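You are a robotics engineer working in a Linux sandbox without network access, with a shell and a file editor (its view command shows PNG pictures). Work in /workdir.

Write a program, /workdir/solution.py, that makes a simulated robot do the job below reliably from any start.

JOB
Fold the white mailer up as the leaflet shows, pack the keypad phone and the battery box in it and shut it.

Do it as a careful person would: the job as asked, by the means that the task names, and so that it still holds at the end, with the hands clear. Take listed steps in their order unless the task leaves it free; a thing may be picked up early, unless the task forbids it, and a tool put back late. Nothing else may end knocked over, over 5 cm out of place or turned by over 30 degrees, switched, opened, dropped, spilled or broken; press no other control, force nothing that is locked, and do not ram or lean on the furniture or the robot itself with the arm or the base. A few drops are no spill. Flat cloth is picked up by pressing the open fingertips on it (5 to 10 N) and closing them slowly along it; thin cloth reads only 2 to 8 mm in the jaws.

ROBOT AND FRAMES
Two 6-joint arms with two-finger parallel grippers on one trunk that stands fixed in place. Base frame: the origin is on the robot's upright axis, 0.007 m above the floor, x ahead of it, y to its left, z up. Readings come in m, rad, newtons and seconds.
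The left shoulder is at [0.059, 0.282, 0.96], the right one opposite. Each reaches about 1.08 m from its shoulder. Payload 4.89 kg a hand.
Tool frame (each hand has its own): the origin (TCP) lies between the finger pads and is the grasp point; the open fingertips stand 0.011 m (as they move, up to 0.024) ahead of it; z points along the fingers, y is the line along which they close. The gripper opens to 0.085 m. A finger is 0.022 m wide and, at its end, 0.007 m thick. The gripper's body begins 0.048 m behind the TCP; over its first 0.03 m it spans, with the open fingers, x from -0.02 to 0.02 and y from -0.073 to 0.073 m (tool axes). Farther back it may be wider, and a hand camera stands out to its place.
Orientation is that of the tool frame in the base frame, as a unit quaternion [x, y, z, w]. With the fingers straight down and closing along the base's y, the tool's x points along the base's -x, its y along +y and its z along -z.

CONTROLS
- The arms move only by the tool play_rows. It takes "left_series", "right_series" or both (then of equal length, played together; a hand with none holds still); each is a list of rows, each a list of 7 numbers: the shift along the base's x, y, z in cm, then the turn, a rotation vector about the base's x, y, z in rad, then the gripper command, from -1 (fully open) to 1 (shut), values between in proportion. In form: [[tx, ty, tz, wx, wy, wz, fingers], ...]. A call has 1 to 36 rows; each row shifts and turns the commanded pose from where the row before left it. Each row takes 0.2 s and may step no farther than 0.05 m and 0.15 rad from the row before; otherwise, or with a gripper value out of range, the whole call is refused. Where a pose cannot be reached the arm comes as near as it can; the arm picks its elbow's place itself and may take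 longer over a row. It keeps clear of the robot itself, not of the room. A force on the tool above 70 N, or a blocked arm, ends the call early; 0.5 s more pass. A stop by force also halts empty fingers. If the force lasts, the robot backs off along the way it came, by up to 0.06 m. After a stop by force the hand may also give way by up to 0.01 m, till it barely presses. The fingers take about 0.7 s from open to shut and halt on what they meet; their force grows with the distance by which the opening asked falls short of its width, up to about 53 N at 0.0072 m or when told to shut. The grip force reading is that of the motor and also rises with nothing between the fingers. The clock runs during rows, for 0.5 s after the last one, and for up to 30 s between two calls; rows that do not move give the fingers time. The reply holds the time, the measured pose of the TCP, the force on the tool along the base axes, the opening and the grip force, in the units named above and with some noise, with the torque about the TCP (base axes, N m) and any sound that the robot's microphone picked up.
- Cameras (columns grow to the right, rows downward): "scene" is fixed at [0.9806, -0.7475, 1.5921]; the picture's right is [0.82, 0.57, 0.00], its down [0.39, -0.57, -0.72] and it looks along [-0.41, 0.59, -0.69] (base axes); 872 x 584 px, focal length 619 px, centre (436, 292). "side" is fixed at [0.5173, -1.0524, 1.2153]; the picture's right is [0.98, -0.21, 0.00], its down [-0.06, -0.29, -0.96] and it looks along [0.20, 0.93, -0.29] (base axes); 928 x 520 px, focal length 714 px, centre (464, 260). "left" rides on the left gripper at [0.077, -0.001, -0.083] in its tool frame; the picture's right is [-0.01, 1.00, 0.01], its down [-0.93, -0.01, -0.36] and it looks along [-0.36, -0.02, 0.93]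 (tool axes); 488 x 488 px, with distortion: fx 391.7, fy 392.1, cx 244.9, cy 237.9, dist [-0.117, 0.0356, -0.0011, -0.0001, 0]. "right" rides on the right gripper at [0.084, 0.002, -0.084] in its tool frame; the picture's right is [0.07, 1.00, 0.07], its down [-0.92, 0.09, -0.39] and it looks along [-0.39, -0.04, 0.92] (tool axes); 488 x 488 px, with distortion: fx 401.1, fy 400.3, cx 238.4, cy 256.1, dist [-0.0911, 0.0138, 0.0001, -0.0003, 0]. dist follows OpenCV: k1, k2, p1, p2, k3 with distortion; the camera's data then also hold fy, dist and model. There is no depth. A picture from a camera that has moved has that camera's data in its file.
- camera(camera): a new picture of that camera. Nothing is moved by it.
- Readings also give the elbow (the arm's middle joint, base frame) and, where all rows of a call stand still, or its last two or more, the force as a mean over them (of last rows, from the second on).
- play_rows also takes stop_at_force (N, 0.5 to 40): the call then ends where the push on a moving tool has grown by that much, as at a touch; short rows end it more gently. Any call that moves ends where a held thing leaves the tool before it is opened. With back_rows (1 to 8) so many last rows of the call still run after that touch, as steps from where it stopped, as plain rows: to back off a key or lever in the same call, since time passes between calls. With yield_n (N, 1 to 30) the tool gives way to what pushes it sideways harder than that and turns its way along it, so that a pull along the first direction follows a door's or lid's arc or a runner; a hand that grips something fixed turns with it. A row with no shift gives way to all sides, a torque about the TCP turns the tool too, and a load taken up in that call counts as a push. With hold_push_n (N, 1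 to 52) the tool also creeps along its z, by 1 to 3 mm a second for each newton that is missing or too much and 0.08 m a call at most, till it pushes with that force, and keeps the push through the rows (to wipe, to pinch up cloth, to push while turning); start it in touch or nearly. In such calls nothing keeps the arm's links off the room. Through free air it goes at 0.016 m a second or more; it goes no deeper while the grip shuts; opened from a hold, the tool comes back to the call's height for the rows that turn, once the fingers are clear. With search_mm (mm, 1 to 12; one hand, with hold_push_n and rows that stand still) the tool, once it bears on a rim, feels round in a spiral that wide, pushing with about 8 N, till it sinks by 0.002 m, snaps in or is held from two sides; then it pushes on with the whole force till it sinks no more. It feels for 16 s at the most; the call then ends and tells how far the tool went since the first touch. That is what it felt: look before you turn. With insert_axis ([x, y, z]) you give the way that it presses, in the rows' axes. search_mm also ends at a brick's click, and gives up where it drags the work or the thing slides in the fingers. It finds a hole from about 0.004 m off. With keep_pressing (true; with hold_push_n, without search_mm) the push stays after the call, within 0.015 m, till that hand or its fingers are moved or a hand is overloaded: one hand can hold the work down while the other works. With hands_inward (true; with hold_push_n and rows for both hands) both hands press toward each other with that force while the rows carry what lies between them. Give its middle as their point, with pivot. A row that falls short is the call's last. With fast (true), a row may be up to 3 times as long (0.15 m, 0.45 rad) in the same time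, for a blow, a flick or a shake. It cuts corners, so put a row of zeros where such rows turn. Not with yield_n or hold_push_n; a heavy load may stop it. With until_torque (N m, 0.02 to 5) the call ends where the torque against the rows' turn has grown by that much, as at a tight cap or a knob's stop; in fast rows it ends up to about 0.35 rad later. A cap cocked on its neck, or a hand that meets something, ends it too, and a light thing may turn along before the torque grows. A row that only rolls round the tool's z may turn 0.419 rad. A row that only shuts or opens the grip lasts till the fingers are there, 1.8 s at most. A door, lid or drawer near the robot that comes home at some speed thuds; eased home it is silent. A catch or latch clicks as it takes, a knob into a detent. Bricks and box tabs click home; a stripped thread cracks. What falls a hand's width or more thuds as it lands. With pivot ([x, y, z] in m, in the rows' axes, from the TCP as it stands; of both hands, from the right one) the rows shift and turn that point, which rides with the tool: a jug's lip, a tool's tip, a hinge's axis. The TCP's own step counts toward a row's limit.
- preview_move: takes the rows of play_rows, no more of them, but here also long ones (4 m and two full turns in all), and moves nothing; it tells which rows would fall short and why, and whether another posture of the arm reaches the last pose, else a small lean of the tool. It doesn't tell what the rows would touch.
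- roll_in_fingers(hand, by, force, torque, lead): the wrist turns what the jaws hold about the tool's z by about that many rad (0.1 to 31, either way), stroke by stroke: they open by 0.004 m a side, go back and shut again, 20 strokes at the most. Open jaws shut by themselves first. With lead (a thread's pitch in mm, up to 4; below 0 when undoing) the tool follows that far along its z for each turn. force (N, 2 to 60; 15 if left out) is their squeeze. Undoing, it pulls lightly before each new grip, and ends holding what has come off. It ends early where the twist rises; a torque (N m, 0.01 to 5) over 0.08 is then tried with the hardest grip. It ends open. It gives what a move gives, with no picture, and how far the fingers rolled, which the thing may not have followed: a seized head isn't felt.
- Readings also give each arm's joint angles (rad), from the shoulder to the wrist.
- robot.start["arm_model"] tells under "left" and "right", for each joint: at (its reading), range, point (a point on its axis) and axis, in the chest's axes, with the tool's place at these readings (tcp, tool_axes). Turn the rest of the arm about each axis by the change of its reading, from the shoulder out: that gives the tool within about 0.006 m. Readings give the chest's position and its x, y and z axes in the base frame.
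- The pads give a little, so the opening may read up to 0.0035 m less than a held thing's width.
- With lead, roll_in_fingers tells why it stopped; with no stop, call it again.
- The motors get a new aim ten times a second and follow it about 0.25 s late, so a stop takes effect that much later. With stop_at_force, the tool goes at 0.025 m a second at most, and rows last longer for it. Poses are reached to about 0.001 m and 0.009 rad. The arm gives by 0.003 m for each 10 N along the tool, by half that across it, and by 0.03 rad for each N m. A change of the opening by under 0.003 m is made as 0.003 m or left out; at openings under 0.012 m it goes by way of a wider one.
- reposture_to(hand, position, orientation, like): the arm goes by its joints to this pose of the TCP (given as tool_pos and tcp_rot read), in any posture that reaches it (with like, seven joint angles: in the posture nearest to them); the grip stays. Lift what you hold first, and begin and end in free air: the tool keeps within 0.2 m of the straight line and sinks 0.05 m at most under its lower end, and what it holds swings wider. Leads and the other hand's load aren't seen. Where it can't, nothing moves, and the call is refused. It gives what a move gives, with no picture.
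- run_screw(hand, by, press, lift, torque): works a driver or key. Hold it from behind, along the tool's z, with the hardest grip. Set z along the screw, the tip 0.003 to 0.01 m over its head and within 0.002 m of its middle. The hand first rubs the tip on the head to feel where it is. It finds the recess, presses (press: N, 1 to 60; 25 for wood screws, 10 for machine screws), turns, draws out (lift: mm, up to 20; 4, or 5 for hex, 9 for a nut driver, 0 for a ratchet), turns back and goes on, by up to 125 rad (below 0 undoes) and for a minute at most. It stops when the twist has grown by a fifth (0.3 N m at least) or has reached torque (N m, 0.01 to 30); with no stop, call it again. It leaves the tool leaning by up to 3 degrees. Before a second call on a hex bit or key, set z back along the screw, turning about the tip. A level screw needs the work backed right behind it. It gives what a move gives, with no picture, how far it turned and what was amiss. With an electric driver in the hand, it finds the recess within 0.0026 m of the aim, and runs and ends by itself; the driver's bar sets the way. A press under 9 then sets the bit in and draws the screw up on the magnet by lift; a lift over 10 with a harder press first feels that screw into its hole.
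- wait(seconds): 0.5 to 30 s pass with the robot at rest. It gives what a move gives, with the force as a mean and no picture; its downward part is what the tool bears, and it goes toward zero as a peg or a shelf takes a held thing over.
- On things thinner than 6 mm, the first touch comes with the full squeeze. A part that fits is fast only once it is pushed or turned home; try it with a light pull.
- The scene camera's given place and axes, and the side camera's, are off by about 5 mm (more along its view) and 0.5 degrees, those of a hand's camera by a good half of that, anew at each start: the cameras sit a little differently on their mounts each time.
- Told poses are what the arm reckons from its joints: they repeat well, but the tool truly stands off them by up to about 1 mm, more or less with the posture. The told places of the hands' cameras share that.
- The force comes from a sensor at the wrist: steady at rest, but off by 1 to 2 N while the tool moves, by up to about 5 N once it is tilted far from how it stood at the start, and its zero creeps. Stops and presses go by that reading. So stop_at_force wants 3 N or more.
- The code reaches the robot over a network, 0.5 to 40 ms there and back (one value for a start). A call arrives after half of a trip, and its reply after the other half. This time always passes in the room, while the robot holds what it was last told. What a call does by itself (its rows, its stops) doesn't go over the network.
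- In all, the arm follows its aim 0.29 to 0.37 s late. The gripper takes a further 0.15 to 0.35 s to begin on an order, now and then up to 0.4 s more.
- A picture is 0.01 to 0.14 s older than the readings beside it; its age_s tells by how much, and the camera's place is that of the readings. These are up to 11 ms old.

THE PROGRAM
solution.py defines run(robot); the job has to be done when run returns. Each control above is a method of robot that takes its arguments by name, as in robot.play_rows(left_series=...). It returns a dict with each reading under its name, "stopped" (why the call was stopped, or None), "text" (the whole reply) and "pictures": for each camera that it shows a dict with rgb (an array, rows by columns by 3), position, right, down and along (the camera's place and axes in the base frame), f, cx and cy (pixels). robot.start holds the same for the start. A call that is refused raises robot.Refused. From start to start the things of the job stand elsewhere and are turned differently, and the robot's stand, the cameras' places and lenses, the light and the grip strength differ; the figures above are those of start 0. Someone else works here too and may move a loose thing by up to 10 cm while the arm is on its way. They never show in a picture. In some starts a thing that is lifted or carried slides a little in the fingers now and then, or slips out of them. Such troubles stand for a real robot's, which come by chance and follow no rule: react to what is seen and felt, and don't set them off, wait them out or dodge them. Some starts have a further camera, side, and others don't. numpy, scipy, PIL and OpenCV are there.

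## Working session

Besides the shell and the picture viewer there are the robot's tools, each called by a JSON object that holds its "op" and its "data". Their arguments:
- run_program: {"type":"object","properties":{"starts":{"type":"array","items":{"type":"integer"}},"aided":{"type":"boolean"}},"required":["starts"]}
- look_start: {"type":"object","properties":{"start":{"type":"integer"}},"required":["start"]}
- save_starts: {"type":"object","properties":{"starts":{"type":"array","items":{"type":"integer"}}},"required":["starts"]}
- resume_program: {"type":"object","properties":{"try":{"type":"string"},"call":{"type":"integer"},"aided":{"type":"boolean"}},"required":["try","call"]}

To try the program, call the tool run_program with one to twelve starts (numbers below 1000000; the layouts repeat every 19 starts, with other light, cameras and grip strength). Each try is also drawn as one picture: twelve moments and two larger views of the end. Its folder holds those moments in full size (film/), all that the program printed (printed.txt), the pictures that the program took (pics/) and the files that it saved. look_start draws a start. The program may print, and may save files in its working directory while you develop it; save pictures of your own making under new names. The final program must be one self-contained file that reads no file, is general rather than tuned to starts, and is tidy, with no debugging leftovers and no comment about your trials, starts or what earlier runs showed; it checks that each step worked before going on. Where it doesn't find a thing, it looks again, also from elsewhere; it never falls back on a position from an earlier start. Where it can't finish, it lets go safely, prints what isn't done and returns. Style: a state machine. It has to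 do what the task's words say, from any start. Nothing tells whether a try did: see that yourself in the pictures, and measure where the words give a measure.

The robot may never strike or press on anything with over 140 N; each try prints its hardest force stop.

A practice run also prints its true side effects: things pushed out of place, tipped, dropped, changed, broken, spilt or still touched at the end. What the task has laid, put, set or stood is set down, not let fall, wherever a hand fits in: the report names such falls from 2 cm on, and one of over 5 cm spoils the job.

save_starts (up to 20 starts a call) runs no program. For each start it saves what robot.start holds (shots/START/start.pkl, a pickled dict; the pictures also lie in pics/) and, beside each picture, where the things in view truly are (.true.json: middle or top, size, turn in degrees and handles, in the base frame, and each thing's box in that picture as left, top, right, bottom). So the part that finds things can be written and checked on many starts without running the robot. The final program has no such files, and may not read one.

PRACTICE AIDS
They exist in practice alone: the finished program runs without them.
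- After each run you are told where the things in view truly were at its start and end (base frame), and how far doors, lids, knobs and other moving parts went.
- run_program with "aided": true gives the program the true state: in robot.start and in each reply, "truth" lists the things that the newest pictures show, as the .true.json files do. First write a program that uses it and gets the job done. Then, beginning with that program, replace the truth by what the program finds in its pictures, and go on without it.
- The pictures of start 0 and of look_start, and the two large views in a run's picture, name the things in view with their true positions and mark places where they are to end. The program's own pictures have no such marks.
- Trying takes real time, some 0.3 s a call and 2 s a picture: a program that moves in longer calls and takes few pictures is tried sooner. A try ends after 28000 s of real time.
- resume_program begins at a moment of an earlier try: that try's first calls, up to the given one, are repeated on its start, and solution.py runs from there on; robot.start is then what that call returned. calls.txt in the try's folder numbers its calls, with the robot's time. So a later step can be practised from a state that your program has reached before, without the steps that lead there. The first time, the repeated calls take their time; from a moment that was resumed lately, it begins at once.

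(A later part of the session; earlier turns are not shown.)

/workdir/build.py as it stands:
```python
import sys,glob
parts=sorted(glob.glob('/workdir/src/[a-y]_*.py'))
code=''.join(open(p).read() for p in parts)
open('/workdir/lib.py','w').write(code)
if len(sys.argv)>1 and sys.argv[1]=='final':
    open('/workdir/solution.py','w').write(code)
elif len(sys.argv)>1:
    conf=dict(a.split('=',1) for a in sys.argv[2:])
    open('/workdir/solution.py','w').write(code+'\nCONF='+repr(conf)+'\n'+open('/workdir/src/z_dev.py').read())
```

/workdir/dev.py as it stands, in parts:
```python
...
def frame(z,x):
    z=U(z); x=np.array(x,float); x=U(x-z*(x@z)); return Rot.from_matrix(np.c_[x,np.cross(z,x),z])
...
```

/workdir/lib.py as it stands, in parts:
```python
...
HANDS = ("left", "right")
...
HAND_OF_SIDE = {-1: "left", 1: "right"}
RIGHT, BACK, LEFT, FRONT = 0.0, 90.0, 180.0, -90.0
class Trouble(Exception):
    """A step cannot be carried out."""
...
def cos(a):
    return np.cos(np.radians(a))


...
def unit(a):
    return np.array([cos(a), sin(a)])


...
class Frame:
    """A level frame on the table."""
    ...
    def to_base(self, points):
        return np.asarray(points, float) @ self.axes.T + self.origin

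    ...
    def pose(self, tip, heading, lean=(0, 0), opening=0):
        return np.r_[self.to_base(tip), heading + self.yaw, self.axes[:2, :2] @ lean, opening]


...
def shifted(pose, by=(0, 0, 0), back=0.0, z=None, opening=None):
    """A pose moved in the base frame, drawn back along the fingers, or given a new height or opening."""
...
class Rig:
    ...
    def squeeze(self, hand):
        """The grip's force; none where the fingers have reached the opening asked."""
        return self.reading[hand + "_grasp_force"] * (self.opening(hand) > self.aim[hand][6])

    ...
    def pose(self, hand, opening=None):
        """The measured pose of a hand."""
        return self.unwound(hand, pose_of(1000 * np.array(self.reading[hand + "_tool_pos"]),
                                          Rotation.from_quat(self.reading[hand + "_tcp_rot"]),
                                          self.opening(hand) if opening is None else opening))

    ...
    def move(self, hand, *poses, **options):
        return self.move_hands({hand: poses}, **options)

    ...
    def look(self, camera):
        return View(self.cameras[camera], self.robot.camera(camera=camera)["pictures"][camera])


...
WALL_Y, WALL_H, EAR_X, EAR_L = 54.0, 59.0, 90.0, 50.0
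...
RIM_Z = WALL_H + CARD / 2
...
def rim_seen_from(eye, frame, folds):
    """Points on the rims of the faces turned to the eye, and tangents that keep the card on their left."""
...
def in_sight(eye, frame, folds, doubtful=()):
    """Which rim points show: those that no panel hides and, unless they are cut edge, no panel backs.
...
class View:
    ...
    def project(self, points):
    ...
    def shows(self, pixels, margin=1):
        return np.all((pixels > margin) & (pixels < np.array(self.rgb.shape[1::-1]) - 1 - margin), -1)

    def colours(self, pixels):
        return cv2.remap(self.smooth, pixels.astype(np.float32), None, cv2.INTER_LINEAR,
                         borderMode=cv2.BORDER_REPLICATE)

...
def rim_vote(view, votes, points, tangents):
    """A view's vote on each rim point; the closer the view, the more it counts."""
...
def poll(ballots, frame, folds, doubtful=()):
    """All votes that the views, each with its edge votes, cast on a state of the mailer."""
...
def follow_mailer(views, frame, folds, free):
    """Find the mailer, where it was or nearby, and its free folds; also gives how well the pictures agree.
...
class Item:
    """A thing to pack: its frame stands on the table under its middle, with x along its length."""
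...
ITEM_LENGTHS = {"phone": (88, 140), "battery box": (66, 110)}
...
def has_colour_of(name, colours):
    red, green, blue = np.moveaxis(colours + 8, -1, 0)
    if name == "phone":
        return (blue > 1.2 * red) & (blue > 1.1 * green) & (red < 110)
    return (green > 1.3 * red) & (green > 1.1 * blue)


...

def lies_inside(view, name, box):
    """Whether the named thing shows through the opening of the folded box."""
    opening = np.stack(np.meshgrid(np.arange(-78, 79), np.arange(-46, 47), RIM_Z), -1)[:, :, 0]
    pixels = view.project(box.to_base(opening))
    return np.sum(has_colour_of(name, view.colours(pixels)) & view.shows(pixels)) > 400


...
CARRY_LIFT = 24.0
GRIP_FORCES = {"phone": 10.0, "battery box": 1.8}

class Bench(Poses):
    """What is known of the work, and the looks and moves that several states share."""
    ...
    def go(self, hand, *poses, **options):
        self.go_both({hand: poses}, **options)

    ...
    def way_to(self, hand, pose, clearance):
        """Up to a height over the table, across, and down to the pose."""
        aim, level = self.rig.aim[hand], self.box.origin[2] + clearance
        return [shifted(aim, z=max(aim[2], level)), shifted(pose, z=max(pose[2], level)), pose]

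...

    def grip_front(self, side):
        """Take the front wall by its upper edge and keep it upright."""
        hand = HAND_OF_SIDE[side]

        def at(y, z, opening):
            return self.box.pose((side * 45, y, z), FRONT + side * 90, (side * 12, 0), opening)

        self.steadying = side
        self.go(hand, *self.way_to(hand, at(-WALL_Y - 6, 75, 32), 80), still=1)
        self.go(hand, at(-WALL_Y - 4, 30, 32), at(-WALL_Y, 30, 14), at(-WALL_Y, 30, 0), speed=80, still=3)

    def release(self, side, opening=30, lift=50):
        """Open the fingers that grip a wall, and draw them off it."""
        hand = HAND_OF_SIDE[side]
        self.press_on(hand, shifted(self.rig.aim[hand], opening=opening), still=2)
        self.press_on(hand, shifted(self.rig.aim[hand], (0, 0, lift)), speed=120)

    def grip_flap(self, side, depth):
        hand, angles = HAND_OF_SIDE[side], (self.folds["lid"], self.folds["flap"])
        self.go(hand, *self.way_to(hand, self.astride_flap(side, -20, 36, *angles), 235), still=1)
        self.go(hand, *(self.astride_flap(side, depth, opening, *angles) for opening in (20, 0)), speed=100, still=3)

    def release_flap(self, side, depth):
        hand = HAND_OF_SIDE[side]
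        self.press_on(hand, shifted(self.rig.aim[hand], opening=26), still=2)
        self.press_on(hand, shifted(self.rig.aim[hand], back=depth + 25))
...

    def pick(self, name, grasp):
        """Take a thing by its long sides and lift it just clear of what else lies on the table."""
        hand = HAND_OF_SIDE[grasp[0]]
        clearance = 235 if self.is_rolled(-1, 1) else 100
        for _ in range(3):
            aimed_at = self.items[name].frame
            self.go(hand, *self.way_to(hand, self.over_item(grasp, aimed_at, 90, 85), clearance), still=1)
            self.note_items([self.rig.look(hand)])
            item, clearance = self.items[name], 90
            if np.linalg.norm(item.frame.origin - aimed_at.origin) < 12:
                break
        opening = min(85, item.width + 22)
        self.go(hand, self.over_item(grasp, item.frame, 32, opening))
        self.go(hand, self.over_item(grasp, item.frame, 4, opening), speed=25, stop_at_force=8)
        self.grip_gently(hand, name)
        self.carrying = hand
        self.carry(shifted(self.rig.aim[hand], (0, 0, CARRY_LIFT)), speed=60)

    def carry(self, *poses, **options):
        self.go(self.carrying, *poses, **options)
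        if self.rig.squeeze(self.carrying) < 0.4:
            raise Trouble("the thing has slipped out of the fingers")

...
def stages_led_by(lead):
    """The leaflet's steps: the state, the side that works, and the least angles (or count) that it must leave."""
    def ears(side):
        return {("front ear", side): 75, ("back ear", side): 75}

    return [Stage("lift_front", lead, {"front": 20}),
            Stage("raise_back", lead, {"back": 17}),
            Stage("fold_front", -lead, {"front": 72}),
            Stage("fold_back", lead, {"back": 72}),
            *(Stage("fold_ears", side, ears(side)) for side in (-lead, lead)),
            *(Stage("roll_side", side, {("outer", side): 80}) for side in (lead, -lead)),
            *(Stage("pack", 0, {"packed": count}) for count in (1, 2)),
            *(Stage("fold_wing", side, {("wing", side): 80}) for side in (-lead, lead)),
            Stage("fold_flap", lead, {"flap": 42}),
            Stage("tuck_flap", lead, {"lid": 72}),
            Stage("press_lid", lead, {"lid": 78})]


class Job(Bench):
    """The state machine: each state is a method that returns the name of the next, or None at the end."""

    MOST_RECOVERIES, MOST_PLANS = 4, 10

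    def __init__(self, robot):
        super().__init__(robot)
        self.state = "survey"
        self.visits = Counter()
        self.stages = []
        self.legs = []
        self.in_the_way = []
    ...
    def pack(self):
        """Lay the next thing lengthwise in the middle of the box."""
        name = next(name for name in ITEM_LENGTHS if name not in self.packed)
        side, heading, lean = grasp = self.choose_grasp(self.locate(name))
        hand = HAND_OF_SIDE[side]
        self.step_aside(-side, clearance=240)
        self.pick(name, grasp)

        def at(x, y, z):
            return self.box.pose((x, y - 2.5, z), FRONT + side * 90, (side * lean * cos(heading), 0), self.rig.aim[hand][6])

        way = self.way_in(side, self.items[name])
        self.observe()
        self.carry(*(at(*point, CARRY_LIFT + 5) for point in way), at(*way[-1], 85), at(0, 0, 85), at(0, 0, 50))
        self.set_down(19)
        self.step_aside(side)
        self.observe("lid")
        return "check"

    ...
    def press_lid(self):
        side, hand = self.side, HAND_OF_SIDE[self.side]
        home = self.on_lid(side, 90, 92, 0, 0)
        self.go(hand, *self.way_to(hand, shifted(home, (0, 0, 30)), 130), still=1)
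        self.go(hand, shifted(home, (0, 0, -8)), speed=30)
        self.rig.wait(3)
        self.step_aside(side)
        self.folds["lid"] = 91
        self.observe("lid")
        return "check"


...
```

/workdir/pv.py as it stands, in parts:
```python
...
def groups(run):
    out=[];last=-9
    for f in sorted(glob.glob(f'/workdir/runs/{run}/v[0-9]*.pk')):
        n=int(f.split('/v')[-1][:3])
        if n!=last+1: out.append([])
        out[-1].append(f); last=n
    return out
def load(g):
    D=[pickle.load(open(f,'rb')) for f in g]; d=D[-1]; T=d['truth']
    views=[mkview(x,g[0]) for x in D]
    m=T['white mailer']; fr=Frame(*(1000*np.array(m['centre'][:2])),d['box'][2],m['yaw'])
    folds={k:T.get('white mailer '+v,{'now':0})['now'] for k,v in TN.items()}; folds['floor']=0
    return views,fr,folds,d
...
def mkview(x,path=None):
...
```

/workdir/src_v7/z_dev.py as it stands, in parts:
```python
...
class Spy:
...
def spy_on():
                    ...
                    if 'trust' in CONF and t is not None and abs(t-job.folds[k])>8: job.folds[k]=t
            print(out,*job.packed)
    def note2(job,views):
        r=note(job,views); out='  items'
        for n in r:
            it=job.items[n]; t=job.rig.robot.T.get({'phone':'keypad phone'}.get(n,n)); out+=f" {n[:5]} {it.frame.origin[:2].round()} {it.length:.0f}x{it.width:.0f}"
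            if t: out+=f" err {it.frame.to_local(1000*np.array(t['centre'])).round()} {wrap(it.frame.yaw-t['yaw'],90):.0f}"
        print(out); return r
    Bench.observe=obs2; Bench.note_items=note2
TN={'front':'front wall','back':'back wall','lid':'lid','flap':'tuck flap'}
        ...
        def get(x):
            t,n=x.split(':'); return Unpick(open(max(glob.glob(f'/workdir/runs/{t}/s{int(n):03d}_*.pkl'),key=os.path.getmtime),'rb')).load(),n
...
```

```bash
cd /workdir && grep -B1 "obs sup 0.\(6\|7[0-4]\)" runs/0[56]3_*/log.txt | grep -v "^--\|start12" | cut -c6-110; cat t_see.py; cat src/c_vision.py
```

```text
053_start16/log.txt-#119 t269 step_aside L(-181,-71,200) e(-1,-1,0) F(1,-1,0)
053_start16/log.txt:> obs sup 0.74 4.8s err [-0.2  0.6] -0.3 F=84/84 B=85/84
053_start5/log.txt-#64 t131 slide_blank L(151,-79,74) e(-1,1,-1) F(0,0,0) R(-153,81,75) e(-1,0,0) F(-1,0,
053_start5/log.txt:> obs sup 0.72 3.6s err [ 2.7 -3.8] 0.4
053_start5/log.txt-#76 t161 slide_blank L(367,-130,124) e(0,-1,1) F(-1,0,0) R(54,-240,122) e(0,1,0) F(0,-
053_start5/log.txt:> obs sup 0.74 4.6s err [-0.8 -4.4] 0.1
053_start8/log.txt-#161 t371 step_aside L(-180,-70,200) e(0,0,0) F(0,-1,-1) R(179,-70,200) e(-1,0,0) F(1,
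053_start8/log.txt:> obs sup 0.71 6.9s err [ 0.1 -0.1] 0.4 F=81/81 B=79/78 lfe=94/93 lbe=93/92
063_start15/log.txt-#239 t530 carry R(209,206,28) e(0,0,0) F(0,0,-1) w51 [48.8>51.3/17.3]
063_start15/log.txt:> obs sup 0.62 3.6s err [ 0.7 -0.5] -0.0
063_start15/log.txt-#291 t614 carry L(-274,-144,26) e(0,0,-2) F(0,0,-1) w52 [51.4>52.4/2.8]
063_start15/log.txt:> obs sup 0.69 3.7s err [-0.1 -0.3] 0.0 phone
063_start18/log.txt-#228 t522 carry L(-141,-264,27) e(0,0,-1) F(0,0,-1) w52 [49.1>51.5/16.2]
063_start18/log.txt:> obs sup 0.74 3.6s err [-0.9  0.1] 0.2
from pv import *
ims=[]
for a in sys.argv[1:]:
    views,tf,folds,d=load(group_at(*a.split(':'))); print(a,d['state'],[v.name for v in views])
    ims+=[voted(v,tf,folds) for v in views if v.name!='side']
    ims+=[ims[0]*0]*(-len(ims)%3)
sheet(ims,3,440)


# ---------------------------------------------------------------- pictures

EDGE_SECTOR = 15


def tint(colours):
    """Hue-like coordinates that change little with the light."""
    logs = np.log(colours + 8)
    return np.stack([logs[..., 0] - logs[..., 1], logs[..., 1] - logs[..., 2]], -1)


class Camera:
    """What is learnt of a camera: how it sits off its told place, and the colours it gives to table and card."""

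    def __init__(self):
        self.mount = np.zeros(6)
        self.top = self.card = None

    def is_bare(self, colours):
        """Which colours are those of the table's top."""
        apart = np.linalg.norm(tint(self.card) - tint(self.top))
        like = np.linalg.norm(tint(colours) - tint(self.top), axis=-1) < 0.42 * apart
        return like & (colours[..., 0] > 0.35 * self.top[0])


class View:
    """A picture with its camera."""

    def __init__(self, camera, picture):
        self.camera = camera
        self.told_eye = 1000 * np.array(picture["position"], float)
        told_axes = np.array([picture[key] for key in ("right", "down", "along")]).T
        self.told_axes = Rotation.from_matrix(told_axes).as_matrix()
        self.focal = np.array([picture["f"], picture.get("fy", picture["f"])])
        self.centre = np.array([picture["cx"], picture["cy"]]) - 0.5
        self.distortion = picture.get("dist", np.zeros(5))
        self.rgb = np.asarray(picture["rgb"], np.float32)
        self.smooth = cv2.GaussianBlur(self.rgb, (0, 0), 0.7)

    @property
    def eye(self):
        return self.told_eye + self.told_axes @ self.camera.mount[:3]

    def project(self, points):
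        local = (points - self.eye) @ self.told_axes @ cv2.Rodrigues(np.radians(self.camera.mount[3:]))[0]
        x, y = np.moveaxis(np.clip(local[..., :2] / np.maximum(local[..., 2:], 1.0), -4, 4), -1, 0)
        k1, k2, p1, p2, k3 = self.distortion
        r2 = np.minimum(x * x + y * y, 1.5)
        gain = 1 + r2 * (k1 + r2 * (k2 + r2 * k3))
        bent = [x * gain + 2 * p1 * x * y + p2 * (r2 + 2 * x * x), y * gain + p1 * (r2 + 2 * y * y) + 2 * p2 * x * y]
        return np.stack(bent, -1) * self.focal + self.centre

    def scale(self, point):
        """Pixels to the millimetre at a point."""
        return self.focal[0] / np.linalg.norm(point - self.eye)

    def shows(self, pixels, margin=1):
        return np.all((pixels > margin) & (pixels < np.array(self.rgb.shape[1::-1]) - 1 - margin), -1)

    def colours(self, pixels):
        return cv2.remap(self.smooth, pixels.astype(np.float32), None, cv2.INTER_LINEAR,
                         borderMode=cv2.BORDER_REPLICATE)

    def learn_colours(self, blank):
        """Take the colours of table and card from either side of the flat blank's outline."""
        for key, offset in (("top", 14), ("card", -10)):
            pixels = self.project(blank.to_base(np.c_[OUTLINE + offset * OUTLINE_NORMALS, np.zeros(len(OUTLINE))]))
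            setattr(self.camera, key, np.median(self.colours(pixels[None, self.shows(pixels)])[0], 0))

    def edge_votes(self, point, tolerance):
        """For each direction and pixel: how much the picture speaks for or against a rim of the card there.

        The tolerance is a length at the given point. Card is the brighter side of a rim, unless more card lies behind
        it. Bare table speaks strongly against a rim, and where the black hands hide the work there is no vote.
        """
        def grown(mask, size):
            return cv2.dilate(np.float32(mask), np.ones((size, size)))

        size = 2 * int(round(tolerance * self.scale(point) - 0.5)) + 1
        palest, brightest = (extreme(self.smooth / self.camera.card, 2) for extreme in (np.min, np.max))
        white = np.percentile(palest, 97)
        bare = self.camera.is_bare(self.smooth)
        seen = 1 - grown(1 - grown(bare | (brightest > 0.27 * white), 5), 11)
        down, right = np.gradient(cv2.GaussianBlur(np.log(self.smooth[..., 2] + 30), (0, 0), 0.7))
        strength = np.clip(np.hypot(right, down) / 0.025 - 0.6, 0, 1) * seen
        strength *= grown((palest > 0.35 * white) & (palest > 0.7 * brightest) & ~bare, 5)
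        rising = np.array([strength * (np.abs(wrap(bearing((right, down)) - direction)) < 24)
                           for direction in range(0, 360, EDGE_SECTOR)])
        amid_table = 1 - grown(~bare, size + 2 * int(self.scale(point)) + 4)
        falling = 0.8 * np.roll(rising, len(rising) // 2, 0) * (1 - grown(amid_table, size + 12))
        return (np.array([grown(layer, size) for layer in np.maximum(rising, falling)]) - 0.3 - amid_table) * seen


class Chart:
    """A level grid over the work area; rows run along y and columns along x."""

    def __init__(self, low, high, z, cell):
        self.low, self.z, self.cell = np.array(low, float), z, cell
        self.size = ((high - self.low) // cell).astype(int)

    @property
    def points(self):
        x, y = np.meshgrid(*(low + self.cell * np.arange(size) for low, size in zip(self.low, self.size)))
        return np.stack([x, y, np.full(x.shape, self.z)], -1)

    def draw(self, view):
        """The view's colours on the grid, and where it has any."""
        pixels = view.project(self.points)
        return view.colours(pixels), view.shows(pixels)

    def cells(self, points):
        """Row and column indices of points."""
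        cells = np.round((np.asarray(points)[..., :2] - self.low) / self.cell)
        cells = np.clip(cells, 0, self.size - 1).astype(int)
        return cells[..., 1], cells[..., 0]


WORK_AREA = (80, -1000), (1360, 1048)


def search_blank(view, z):
    """The place at height z where the picture's bright outline is most like the flat blank's."""
    chart = Chart(*WORK_AREA, z, 8)
    colours, seen = chart.draw(view)
    blue = cv2.GaussianBlur(np.log(colours[..., 2] + 30), (0, 0), 0.8)
    slope = np.stack(np.gradient(blue)[::-1]) * ndimage.binary_erosion(seen, iterations=2)
    spectrum = np.fft.rfft2(slope / (np.hypot(*slope) + 0.04))
    best = -np.inf, None
    for yaw in range(0, 360, 4):
        turn = turn_z(yaw)[:2, :2]
        columns, rows = np.round(OUTLINE @ turn.T / chart.cell).astype(int).T
        stencil = np.zeros(slope.shape)
        for axis in (0, 1):
            np.add.at(stencil[axis], (rows, columns), -OUTLINE_NORMALS @ turn[axis])
        match = np.fft.irfft2((spectrum * np.conj(np.fft.rfft2(stencil))).sum(0), blue.shape) / len(OUTLINE)
        if match.max() > best[0]:
            best = match.max(), Frame(*chart.points[np.unravel_index(match.argmax(), match.shape)], yaw)
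    return best


def rim_contrast(view, frame, folds, reach, doubtful):
    """For the rim points in sight: how sharply white gives way to brown or dark at each step across the rim."""
    points, tangents = rim_seen_from(view.eye, frame, folds)
    pixels = view.project(points)
    along = view.project(points + tangents) - pixels
    inward = np.c_[along[:, 1], -along[:, 0]] / (np.hypot(*along.T)[:, None] + 1e-9)
    index = np.flatnonzero(view.shows(pixels, 3) & in_sight(view.eye, frame, folds, doubtful))
    half = max(3, int(2 * reach * view.scale(frame.origin)))
    steps = np.arange(-half - 2, half + 3) / 2
    contrast = np.zeros((0, len(steps) - 4))
    if len(index):
        colours = view.colours(pixels[index, None] + steps[:, None] * inward[index, None])
        outer, inner = colours[:, :-4] + 10, colours[:, 4:] + 10
        brighter = (inner[..., 2] - outer[..., 2]) / (colours[..., 2].max(1, keepdims=True) + 10)
        contrast = np.maximum(brighter, 0)
    return index, pixels[index], inward[index], steps[2:-2], contrast


def match_rim(view, frame, folds, reach, doubtful):
    """Where the picture shows each rim point's edge: indices, pixels, normals and the count in sight."""
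    index, pixels, inward, steps, contrast = rim_contrast(view, frame, folds, reach, doubtful)
    rows = np.arange(len(index))
    peaks = (contrast[:, 1:-1] >= contrast[:, :-2]) & (contrast[:, 1:-1] > contrast[:, 2:])
    merit = peaks * np.minimum(contrast[:, 1:-1], 0.25) * (1 - 0.5 * (steps[1:-1] / steps[-1]) ** 2)
    at = merit.argmax(1) + 1
    before, peak, after = (contrast[rows, at + k] for k in (-1, 0, 1))
    offset = steps[at] + 0.25 * (after - before) / np.maximum(2 * peak - before - after, 1e-6)
    found = merit.max(1) > 0.07
    return index[found], (pixels + offset[:, None] * inward)[found], inward[found], len(index)


MOUNT_DOUBT = np.array([4.0, 4.0, 4.0, 0.4, 0.4, 0.4])


def fit_mailer(views, frame, folds, free=(), reaches=(8, 4, 2, 2), height=False, cameras=(), doubtful=()):
    """Fit the mailer's place, the free folds and the given cameras' mounts to the rims in the views.

    Returns the frame, the folds and the share of the rim in sight that the pictures bear out.
    """
    mounts = [camera.mount for camera in cameras]

    def unpack(values):
        for k, mount in enumerate(mounts):
            mount[:] = values[4 + len(free) + 6 * k:][:6]
        return Frame(*values[:4]), {**folds, **dict(zip(free, values[4:]))}

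    def misfit(values, matches):
        state = unpack(values)
        return np.concatenate([((view.project(rim_seen_from(view.eye, *state)[0][index]) - pixels) * inward).sum(1)
                               for view, (index, pixels, inward, _) in zip(views, matches)])

    values = np.r_[frame.origin, frame.yaw, [folds[name] for name in free], np.ravel(mounts)]
    prior = np.r_[values[:4 + len(free)], np.zeros(6 * len(mounts))]
    doubt = np.r_[20, 20, 30 if height else 1e-3, 10, [15] * len(free), np.tile(MOUNT_DOUBT, len(mounts))]
    for reach in reaches:
        matches = [match_rim(view, *unpack(values), reach, doubtful) for view in views]
        errors = misfit(values, matches)
        slopes = np.stack([misfit(values + 0.01 * step, matches) - errors for step in np.eye(len(values))], 1) / 0.01
        change = np.zeros(len(values))
        for tolerance in np.geomspace(reach, 0.6, 8):
            weights = 0.5 / (1 + ((errors + slopes @ change) / tolerance) ** 2) ** 2
            change = -np.linalg.solve((slopes.T * weights) @ slopes + np.diag(doubt ** -2.0),
                                      (slopes.T * weights) @ errors + (values - prior) / doubt ** 2)
        values = values + change
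    support = np.sum(np.abs(misfit(values, matches)) < 1.2) / max(60, sum(match[3] for match in matches))
    return *unpack(values), support


def find_blank(view, heights):
    """The flat blank's frame in one view, and the share of its rim that is borne out."""
    guess = max((search_blank(view, z) for z in heights), key=lambda found: found[0])[1]
    frame, _, support = fit_mailer([view], guess, {}, reaches=(16, 10, 6, 3, 3), height=True)
    return frame, support


def rim_vote(view, votes, points, tangents):
    """A view's vote on each rim point; the closer the view, the more it counts."""
    pixels = view.project(points)
    along = np.moveaxis(view.project(points + tangents) - pixels, -1, 0)
    sectors = np.round((bearing(along) - 90) / EDGE_SECTOR).astype(int) % len(votes)
    shown = view.shows(pixels)
    columns, rows = np.moveaxis(np.round(pixels).astype(int), -1, 0) * shown
    weights = np.minimum(view.focal[0] / np.linalg.norm(points - view.eye, axis=-1), 1.2)
    return votes[sectors, rows, columns] * shown * weights


def poll(ballots, frame, folds, doubtful=()):
    """All votes that the views, each with its edge votes, cast on a state of the mailer."""
    cast = []
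    for view, votes in ballots.items():
        used = in_sight(view.eye, frame, folds, doubtful)
        cast.append(rim_vote(view, votes, *(part[used] for part in rim_seen_from(view.eye, frame, folds))))
    return np.concatenate(cast)


def scan_folds(ballots, frame, folds, free):
    """Try the free folds through their whole range, parents first, and keep the angles with most votes."""
    folds = dict(folds)
    for k, name in enumerate(free):
        def merit(angle):
            votes = poll(ballots, frame, {**folds, **folded(name, angle)}, free[k + 1:])
            return votes.sum() - 0.05 * abs(angle - folds[name])

        ranges = {"back": (-4, 100, 1.5), "lid": (-40, 93, 1.5)}
        folds.update(folded(name, max(np.arange(*ranges.get(name, (-20, 115, 2.0))), key=merit)))
    return folds


def search_place(views, frame, folds, doubtful):
    """The place within a hand's length of the frame for which the sure panels get most votes."""
    steps = np.arange(-130, 131, 10)
    shifts = np.stack(np.meshgrid(steps, steps, 0), -1).reshape(-1, 1, 3)
    frames = [Frame(*frame.origin, frame.yaw + turn) for turn in range(-40, 41, 4)]
    total = np.zeros((len(frames), len(shifts)))
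    for view in views:
        votes = view.edge_votes(frame.origin, 6)
        for tally, turned in zip(total, frames):
            used = np.flatnonzero(in_sight(view.eye, turned, folds, doubtful))[::2]
            points, tangents = rim_seen_from(view.eye, turned, folds)
            tally += rim_vote(view, votes, points[used] + shifts, tangents[used]).sum(1)
    turn, shift = np.unravel_index(total.argmax(), total.shape)
    return Frame(*(frame.origin + shifts[shift, 0]), frames[turn].yaw)


def follow_mailer(views, frame, folds, free):
    """Find the mailer, where it was or nearby, and its free folds; also gives how well the pictures agree.

    If the floor is free, the blank may have tipped over onto its lid.
    """
    ballots = {view: view.edge_votes(frame.origin, 1.5) for view in views}
    free = [name for name in PANELS if name in free]
    scanned = [name for name in free if name != "floor"]

    def settle(place, angles):
        place = fit_mailer(views, place, angles, reaches=(10, 5, 2), doubtful=scanned)[0]
        place, angles, _ = fit_mailer(views, place, scan_folds(ballots, place, angles, scanned), free, reaches=(4, 2, 2))
        votes = poll(ballots, place, angles)
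        return place, angles, np.maximum(votes, 0).sum() / max(40, np.abs(votes).sum())

    found = [settle(frame, folds)]
    if found[0][2] < 0.8:
        tipped = [{**folds, "floor": -tilt, "back": tilt} for tilt in (13, 27) if "floor" in free]
        found += [settle(search_place(views, frame, guess, scanned), guess) for guess in ({**folds, "floor": 0}, *tipped)]
    return max(found, key=lambda result: result[2])
```

```bash
cd /workdir && cat pv.py t_obs.py; python3 t_see.py 063_start15:240 053_start8:162 $(for s in 10; do echo 063_start$s:$(ls runs/063_start$s/v*.pk | tail -1 | sed 's/.*\/v//; s/_.*//'); done)
```

```text
"""helpers for saved looks"""
from lib import *
import pickle,glob,sys
from PIL import Image
np.set_printoptions(suppress=True,precision=1,linewidth=200)
TN={'front':'front wall','back':'back wall','lid':'lid','flap':'tuck flap'}
for s,n in((-1,'left'),(1,'right')):
    for k,v in(('front ear','front ear'),('back ear','back ear'),('outer','outer wall'),('top','wall top'),('inner','inner wall'),('wing','lid wing')): TN[k,s]=n+' '+v
def groups(run):
    out=[];last=-9
    for f in sorted(glob.glob(f'/workdir/runs/{run}/v[0-9]*.pk')):
        n=int(f.split('/v')[-1][:3])
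        if n!=last+1: out.append([])
        out[-1].append(f); last=n
    return out
def load(g):
    D=[pickle.load(open(f,'rb')) for f in g]; d=D[-1]; T=d['truth']
    views=[mkview(x,g[0]) for x in D]
    m=T['white mailer']; fr=Frame(*(1000*np.array(m['centre'][:2])),d['box'][2],m['yaw'])
    folds={k:T.get('white mailer '+v,{'now':0})['now'] for k,v in TN.items()}; folds['floor']=0
    return views,fr,folds,d
def overlay(v,fr,folds,col=(255,0,0),im=None):
    im=np.uint8(v.rgb).copy() if im is None else im; P=rim_seen_from(v.eye,fr,folds)[0]; px=v.project(P)
    for p in np.int32(np.round(px[v.shows(px)&in_sight(v.eye,fr,folds)])): im[p[1],p[0]]=col
    return im
def crop(v,fr,im,half=110,size=488):
    c=np.int32(v.project(fr.to_base((0,30,60)))); im=np.pad(im,((300,300),(300,300),(0,0)))
    return cv2.resize(im[c[1]+300-half:c[1]+300+half,c[0]+300-half:c[0]+300+half],(size,size))
def sheet(ims,cols,size=400):
    ims=[cv2.resize(i,(size,size),interpolation=cv2.INTER_AREA) for i in ims]; ims+=[ims[0]*0]*(-len(ims)%cols)
    Image.fromarray(np.vstack([np.hstack(ims[k:k+cols]) for k in range(0,len(ims),cols)])).save('/workdir/v/o.png')
def voted(v,fr,folds,half=130,size=488):
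    votes=v.edge_votes(fr.origin,1.5); P,Tn=rim_seen_from(v.eye,fr,folds); u=in_sight(v.eye,fr,folds); c=rim_vote(v,votes,P[u],Tn[u]); px=v.project(P[u])
    im=np.uint8(v.rgb).copy(); im[np.all(votes==0,0)]=(60,0,90)
    if v.name not in HANDS:
        c0=np.int32(v.project(fr.to_base((0,30,60)))); im=crop(v,fr,im,half,size); px=(px-c0+half+.5)*size/2/half-.5
    for p,x in zip(px,c): cv2.circle(im,tuple(int(q) for q in np.round(p)),1,(0,255,0) if x>0 else (255,0,0) if x<0 else (0,160,255),-1)
    return im
def group_at(run,n): return [g for g in groups(run) if any(f'/v{int(n):03d}' in f for f in g)][0]

_C={}
def mkview(x,path=None):
    c=Camera(); c.mount=x['mount']; v=View(c,x['picture']); v.name=x['camera']
    if 'colours' in x: c.top,c.card=x['colours']
    elif path:
        st=path.split('/')[-2].split('_')[1]
        if (st,v.name) not in _C:
            for f in sorted(glob.glob(f'/workdir/runs/*_{st}/v0[01]*_{v.name}.pk')):
                y=pickle.load(open(f,'rb'))
                if y['state']=='survey' and 'white mailer' in y['truth']:
                    m=y['truth']['white mailer']; w=mkview(y); w.learn_colours(Frame(*(1000*np.array(m['centre'][:2])),1000*m['foot_top_z'][0],m['yaw'])); _C[st,v.name]=w.camera.top,w.camera.card; break
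        c.top,c.card=_C[st,v.name]
    return v
from pv import *
import time,lib
EARS=[(w+' ear',s) for w in('front','back') for s in(-1,1)]
FREE={'lift_front':['front'],'raise_back':['front','back'],'fold_front':['front'],'fold_back':['front','back'],'fold_ears':['front','back']+EARS,'roll_side':['lid',('outer',-1),('outer',1)],'pack':['lid'],'fold_wing':['lid',('wing',-1),('wing',1)],'fold_flap':['lid','flap'],'tuck_flap':['lid','flap'],'press_lid':['lid']}
def nm(k): return k if isinstance(k,str) else k[0][:7]+'-+'[k[1]>0]
def bad(p,f,tf,folds,free,lim=5):
    e=np.hypot(*tf.to_local(p.origin)); y=wrap(p.yaw-tf.yaw)
    return (f'pos{e:.1f}/{y:.1f} ' if e>2.5 or abs(y)>1 else '')+' '.join(f"{nm(k)}:{f[k]:.0f}/{folds[k]:.0f}" for k in free if abs(f[k]-folds[k])>lim)
def hoped(f):
    if f['front']<10: return {'front':30}
    if f['back']<10: return {'back':26}
    if f['front']<50: return {'front':84}
    if f['back']<50: return {'back':83}
    if any(f[k]<50 for k in EARS): return {k:93 for k in EARS}
    for s in(-1,1):
        if f['outer',s]<50: return {('outer',s):90,('top',s):90,('inner',s):90}
    if min(f['wing',s] for s in(-1,1))<50: return {('wing',s):93 for s in(-1,1)}
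    if f['flap']<30: return {'flap':54}
    return {'lid':88,'flap':90} if f['lid']<50 else {'lid':-18,'flap':54}
rng=np.random.default_rng(0)
for run in sys.argv[1:]:
  for g in groups(run):
    try: views,tf,folds,d=load(g)
    except KeyError: continue
    if not any(x in d['state'] for x in __import__('os').environ.get('ST','').split(',')) or views[-1].name in HANDS or d['state'] not in [*FREE,'recover']: continue
    free=FREE.get(d['state']) or (['floor','front','back'] if folds['back']<45 else ['lid'])
    if int(g[0][-14:].split('/v')[1][:3])%2: views=[v for v in views if v.name!='side']
    fr=Frame(*d['box']); t=time.time(); p,f,s1=follow_mailer(views,fr,d['folds'],free); t=time.time()-t
    out=f"{run[-2:]} {g[0].split('/v')[-1][:3]} {d['state']} {''.join(v.name[0] for v in views)} {s1:.2f} {t:.0f}s {bad(p,f,tf,folds,free)} tilt{d['truth']['white mailer']['tilt']}".replace(' tilt0','')
    h=hoped(folds); fr2=[k for k in h if k[0] not in('top','inner')]; p,f2,s2=follow_mailer(views,fr,{**f,**h},fr2); out+=f" |hope {s2:.2f} {bad(p,f2,tf,folds,fr2,8)}"
    m=Frame(*(fr.origin+np.r_[rng.uniform(-70,70,2)*rng.choice([.2,1]),0]),fr.yaw+rng.uniform(-20,20)); p,f,s3=follow_mailer(views,m,d['folds'],free)
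    print(out,f"|moved {s3:.2f} {bad(p,f,tf,folds,free,8)}",flush=True)
063_start15:240 pack ['left', 'scene', 'side']
053_start8:162 fold_ears ['left', 'right', 'scene', 'side']
063_start10:491 press_lid ['left', 'right', 'scene', 'side']
```

View /workdir/v/o.png

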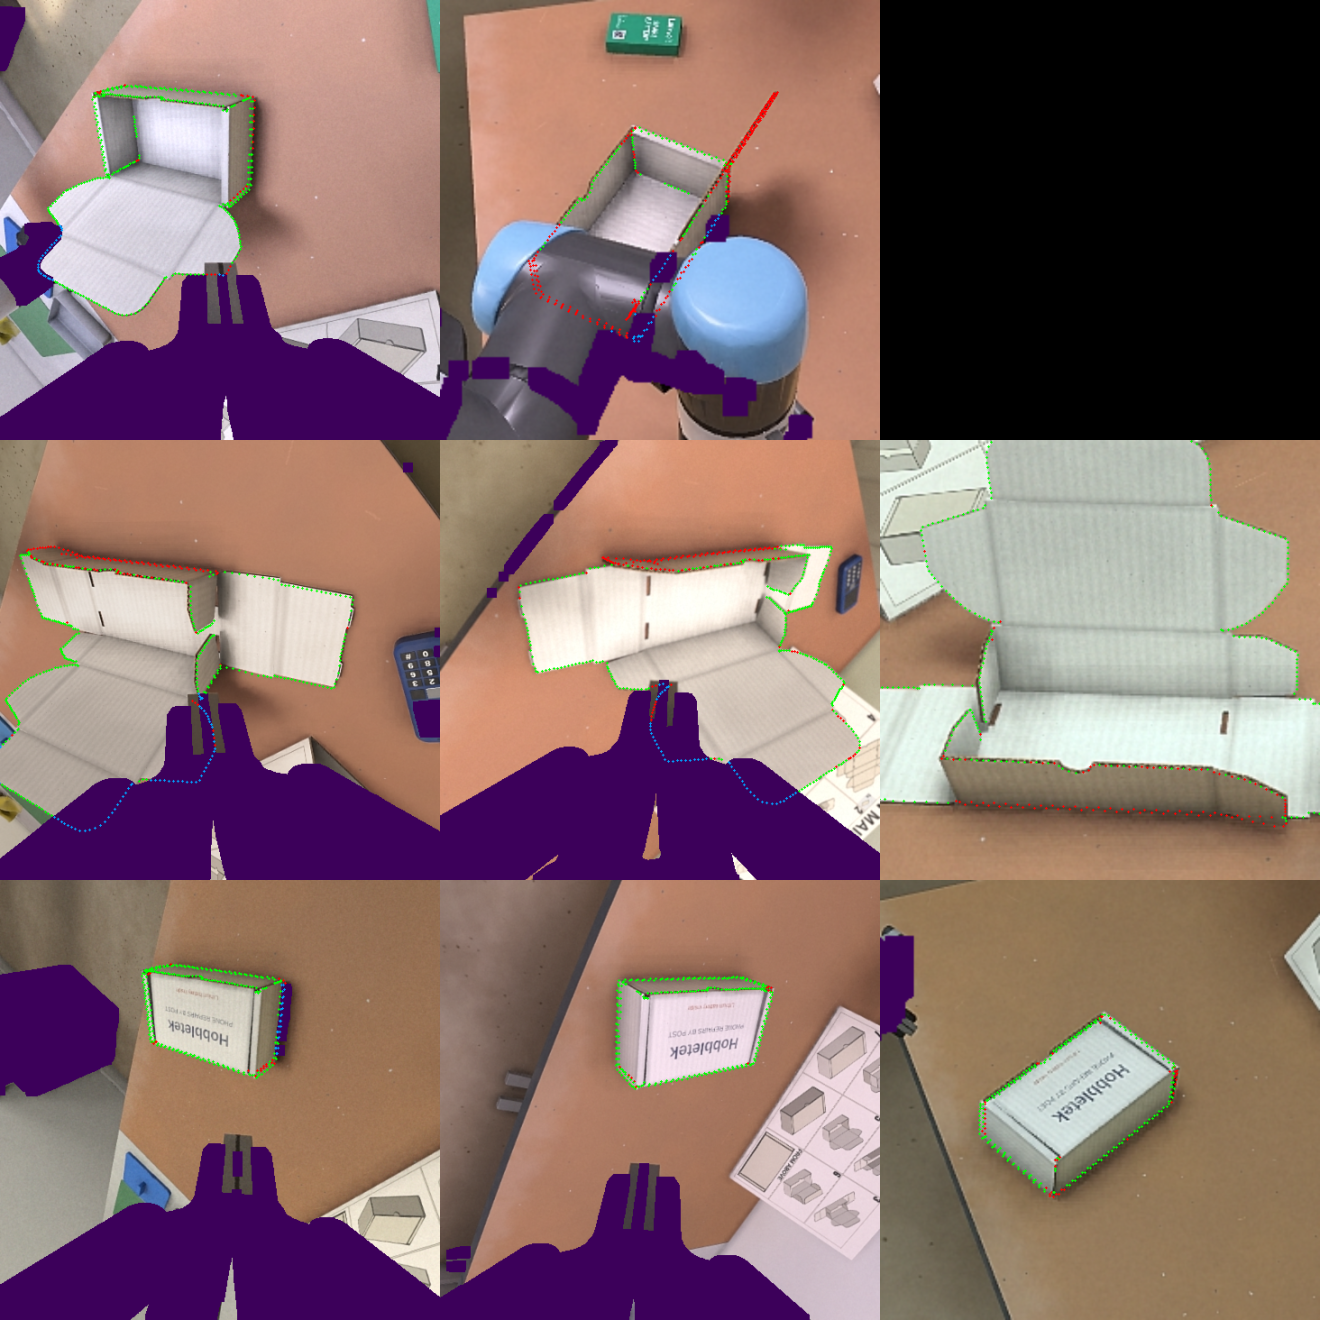

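```bash
cd /workdir && cat > /tmp/e.py <<'EOF'
import sys; sys.path.insert(0,'/workdir'); from ed import *
sub('c','''    """All votes that the views, each with its edge votes, cast on a state of the mailer."""
    cast = []
    for view, votes in ballots.items():
        used = in_sight(view.eye, frame, folds, doubtful)
        cast.append(rim_vote(view, votes, *(part[used] for part in rim_seen_from(view.eye, frame, folds))))
    return np.concatenate(cast)
''','''    """The sums of the votes for and against a state of the mailer, for each view with its edge votes."""
    sums = []
    for view, votes in ballots.items():
        used = in_sight(view.eye, frame, folds, doubtful)
        cast = rim_vote(view, votes, *(part[used] for part in rim_seen_from(view.eye, frame, folds)))
        sums.append((cast[cast > 0].sum(), cast[cast < 0].sum()))
    return np.array(sums)


def agreement(sums):
    """The share of the votes that are in favour, leaving out the worst view, which an arm may block."""
    ayes, noes = (sums.sum(0) - np.vstack([sums, (0, 0)])).T
    return np.max(ayes / np.maximum(ayes - noes, 80))
''')
sub('c','''        votes = poll(ballots, place, angles)
        return place, angles, np.maximum(votes, 0).sum() / max(40, np.abs(votes).sum())
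''','''        return place, angles, agreement(poll(ballots, place, angles))
''')
sub('c','if found[0][2] < 0.8:','if found[0][2] < 0.85:')
EOF
python3 /tmp/e.py; python3 build.py; nproc; (for r in 063_start15 053_start8 063_start18 063_start3; do python3 t_obs.py $r > /tmp/obs_$r.txt 2>&1 & done; wait); cat /tmp/obs_0[56]3_start{15,8,18,3}.txt 2>/dev/null| awk '$5<0.85 || /pos|:[0-9-]/' | cut -c1-170
```

```text
2
15 240 pack lss 0.80 12s  |hope 0.80  |moved 0.80 
15 292 pack rss 0.84 11s  |hope 0.84  |moved 0.84 
15 375 press_lid lrs 0.92 2s lid:85/92 |hope 0.92  |moved 0.92 
t8 162 fold_ears lrss 0.75 28s front e+:92/-10 |hope 0.75 front e+:92/-10 |moved 0.75 front e+:92/-10
t8 181 fold_ears lrs 0.81 19s  |hope 0.80  |moved 0.81 
t8 326 fold_flap rss 0.93 6s flap:68/54 |hope 0.93 flap:68/54 |moved 0.93 flap:68/54
t8 346 tuck_flap lrss 0.94 7s flap:106/92 |hope 0.94 flap:106/92 |moved 0.94 flap:106/92
t8 354 press_lid lrss 0.94 4s lid:85/91 |hope 0.93  |moved 0.93 
18 354 tuck_flap lrss 0.92 8s flap:86/92 |hope 0.92  |moved 0.92 
t3 170 recover lrss 0.93 31s floor:-10/0 front:59/33 tilt9 |hope 0.93 front:59/33 |moved 0.94 floor:-9/0 front:59/33
t3 192 recover lrss 0.87 6s floor:-5/0 front:40/33 back:5/12 tilt10 |hope 0.87  |moved 0.93 floor:-10/0 front:59/33
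t3 472 tuck_flap lrss 0.90 3s flap:108/92 |hope 0.90 flap:108/92 |moved 0.90 flap:108/92
t3 480 press_lid lrss 0.90 2s lid:82/91 |hope 0.91 flap:107/88 |moved 0.90 lid:82/91
```

```bash
cd /workdir && cat > /tmp/e.py <<'EOF'
import sys; sys.path.insert(0,'/workdir'); from ed import *
sub('h','{("front ear", side): 75, ("back ear", side): 75}','{("front ear", side): 83, ("back ear", side): 83}')
sub('h','{"front": 72}','{"front": 79}')
sub('h','{"back": 72}','{"back": 79}')
sub('h','{("wing", side): 80}','{("wing", side): 85}')
sub('h','{"lid": 78}','{"lid": 85}')
sub('h','''        self.folds["lid"] = 91
''','''        self.folds.update(lid=91, flap=90)
''')
sub('h','MOST_RECOVERIES, MOST_PLANS = 4, 10','MOST_RECOVERIES, MOST_PLANS = 6, 10')
put('g','''
    def grip_front(self, side):
        """Take the front wall by its upper edge, however it leans, and keep it upright."""
        hand, out = HAND_OF_SIDE[side], WALL_H * cos(self.folds["front"])

        def at(y, z, opening):
            return self.box.pose((side * 45, -WALL_Y - y, z), FRONT + side * 90, (side * 12, 0), opening)

        self.steadying = side
        self.go(hand, *self.way_to(hand, at(out - 4, 75, 32), 80), still=1)
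        self.go(hand, at(out - 4, 38, 32), at(4, 30, 32), at(0, 30, 14), at(0, 30, 0), speed=80, still=3)

    def grip_gently(self, hand, name):
        """Shut the fingers a little farther each time, until they hold the thing as hard as it safely bears.

        They make no small steps, so each time they begin from a wider opening.
        """
        (force, step), width = GRIPS[name], self.items[name].width
        for opening in np.arange(width + 1, width - 10 - force / 2, -step):
            for slack in (step + 3.8, 0):
                self.rig.move(hand, shifted(self.rig.aim[hand], opening=opening + slack), still=1)
            if self.rig.squeeze(hand) > force:
                return
        raise Trouble("there was nothing between the fingers")
''')
sub('g','GRIP_FORCES = {"phone": 10.0, "battery box": 1.8}','GRIPS = {"phone": (22.0, 1.5), "battery box": (1.8, 0.4)}  # force in newtons, step toward it')
sub('g','''    def pick(self, name, grasp):''','''    def off_centre(self, hand, name):
        """From between the fingertips to the middle of the thing there, along its length."""
        aim = self.rig.aim[hand]
        under = Frame(*aim[:2], aim[2] - 4, aim[3])
        return under.axes[:, 0] * (reach_of(self.rig.look(hand), name, under) - self.items[name].length / 2)

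    def pick(self, name, grasp):''')
sub('g','''        self.grip_gently(hand, name)
''','''        if np.linalg.norm(self.off_centre(hand, name)) > 16:
            raise Trouble(f"the {name} has been moved")
        self.grip_gently(hand, name)
''')
sub('h','''        self.carry(*(at(*point, CARRY_LIFT + 5) for point in way), at(*way[-1], 85), at(0, 0, 85), at(0, 0, 50))
''','''        self.carry(*(at(*point, CARRY_LIFT + 5) for point in way), at(*way[-1], 85), at(0, 0, 85), still=1)
        slid = np.clip(self.off_centre(hand, name) @ self.box.axes[:, 0], -25, 25)
        self.carry(at(-slid, 0, 85), at(-slid, 0, 50))
''')
sub('d','''def lies_inside(view, name, box):
    """Whether the named thing shows through the opening of the folded box."""
    opening = np.stack(np.meshgrid(np.arange(-78, 79), np.arange(-46, 47), RIM_Z), -1)[:, :, 0]
    pixels = view.project(box.to_base(opening))
    return np.sum(has_colour_of(name, view.colours(pixels)) & view.shows(pixels)) > 400
''','''def seen_on(view, name, frame, xs, ys, z):
    """Where the named thing shows on a level grid in a frame."""
    pixels = view.project(frame.to_base(np.stack(np.meshgrid(xs, ys, z), -1)[:, :, 0]))
    return has_colour_of(name, view.colours(pixels)) & view.shows(pixels)


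def reach_of(view, name, frame):
    """How far the named thing reaches along the x of a frame on which it lies."""
    widths = [seen_on(view, name, frame, np.arange(110), np.arange(-28, 29), z).sum(0) for z in (1, Item.HEIGHT - 1)]
    return min(max(np.flatnonzero(width > 12), default=0) for width in widths)


def lies_inside(view, name, box):
    """Whether the named thing shows through the opening of the folded box."""
    return seen_on(view, name, box, np.arange(-78, 79), np.arange(-46, 47), RIM_Z).sum() > 400
''')
sub('z','''    Bench.observe=obs2;''','''    oc=Bench.off_centre
    def oc2(job,hand,n):
        r=oc(job,hand,n); u=np.r_[unit(job.rig.aim[hand][3]),0]; t=job.rig.robot.T.get({'phone':'keypad phone'}.get(n,n))
        print(f'> off {n[:5]} {r@u:.0f}',f"true {(1000*np.array(t['centre'])-job.rig.aim[hand][:3])@u:.0f} tilt {t['tilt']}" if t else '',f'lean {job.rig.aim[hand][4:6]@u[:2]:.0f}'); return r
    Bench.off_centre=oc2; Bench.observe=obs2;''')
EOF
python3 /tmp/e.py; python3 build.py; cat > t_in.py <<'EOF'
from pv import *
for r in sorted(sum((glob.glob(f'runs/{k}_*') for k in sys.argv[1:]),[])):
    out=[]; n=0
    for g in groups(r[5:]):
        if len(g)<2: continue
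        D=[pickle.load(open(f,'rb')) for f in g]; d=D[-1]
        if min(d['folds']['outer',s] for s in(-1,1))<80 or d['state'] not in('roll_side','pack','press_lid'): continue
        vs=[mkview(x) for x in D]; fr=Frame(*d['box'])
        if d['state']=='press_lid':
            out.append('L%.0f'%follow_mailer(vs[:3],fr,{**d['folds'],'flap':90},['lid'])[1]['lid']); continue
        out.append('/'.join(str(max([seen_on(v,nm,fr,np.arange(-78,79),np.arange(-46,47),RIM_Z).sum() for v in vs if v.name in HANDS])) for nm in ITEM_LENGTHS))
    print(r[5:],*out,[np.round(x['colours'][1]).astype(int).tolist() for x in D[:2]])
EOF
python3 t_in.py 053 063
```

```text
053_start0 0/0 0/0 2322/0 1900/0 337/4201 L84 [[199, 188, 185], [213, 212, 186]]
053_start10 0/0 0/0 2285/0 2206/0 441/4506 L83 [[213, 208, 194], [230, 211, 222]]
053_start14 0/0 0/0 2493/0 2558/0 371/4359 L82 [[201, 198, 204], [214, 204, 207]]
053_start16 0/0 0/0 1667/0 1658/0 461/4155 L101 [[174, 166, 154], [193, 185, 164]]
053_start2 0/0 0/0 2590/0 2403/0 437/3777 L81 [[199, 198, 197], [182, 182, 184]]
053_start5 0/0 0/0 2283/0 2318/0 499/3996 L80 [[217, 207, 217], [245, 239, 241]]
053_start7 0/0 0/0 1859/0 1595/0 482/4319 L79 [[211, 191, 184], [229, 217, 207]]
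053_start8 0/0 0/0 1810/0 1643/0 298/4115 L82 [[254, 247, 237], [230, 220, 211]]
063_start1 0/0 0/0 2105/0 1770/0 284/4545 L83 [[247, 226, 220], [254, 255, 254]]
063_start10 0/0 0/0 0/0 2289/0 2287/0 401/4813 L82 [[213, 208, 194], [230, 212, 222]]
063_start11 0/0 0/0 2502/0 2183/0 283/4534 L84 [[209, 192, 199], [212, 218, 211]]
063_start12 [[254, 247, 225], [254, 243, 217]]
063_start13 0/0 0/0 2629/0 2563/0 563/4019 L81 [[176, 171, 171], [181, 175, 178]]
063_start15 0/0 0/0 3257/0 2468/0 847/4596 L82 [[210, 206, 221], [227, 224, 215]]
063_start17 0/0 0/0 2370/0 2299/0 342/4486 L82 [[187, 186, 179], [171, 160, 170]]
063_start18 0/0 0/0 2120/0 2171/0 592/4401 L81 [[161, 152, 141], [181, 175, 160]]
063_start3 0/0 0/0 2443/0 1959/0 299/5221 L81 [[195, 194, 172], [208, 194, 197]]
063_start4 0/0 0/0 2403/0 2330/0 896/3944 L82 [[240, 234, 225], [238, 226, 218]]
063_start6 0/0 0/0 2638/0 2633/0 413/4689 L78 [[220, 223, 216], [222, 236, 222]]
063_start9 0/0 0/0 2258/0 2169/0 307/4307 L80 [[187, 180, 181], [235, 237, 229]]
```

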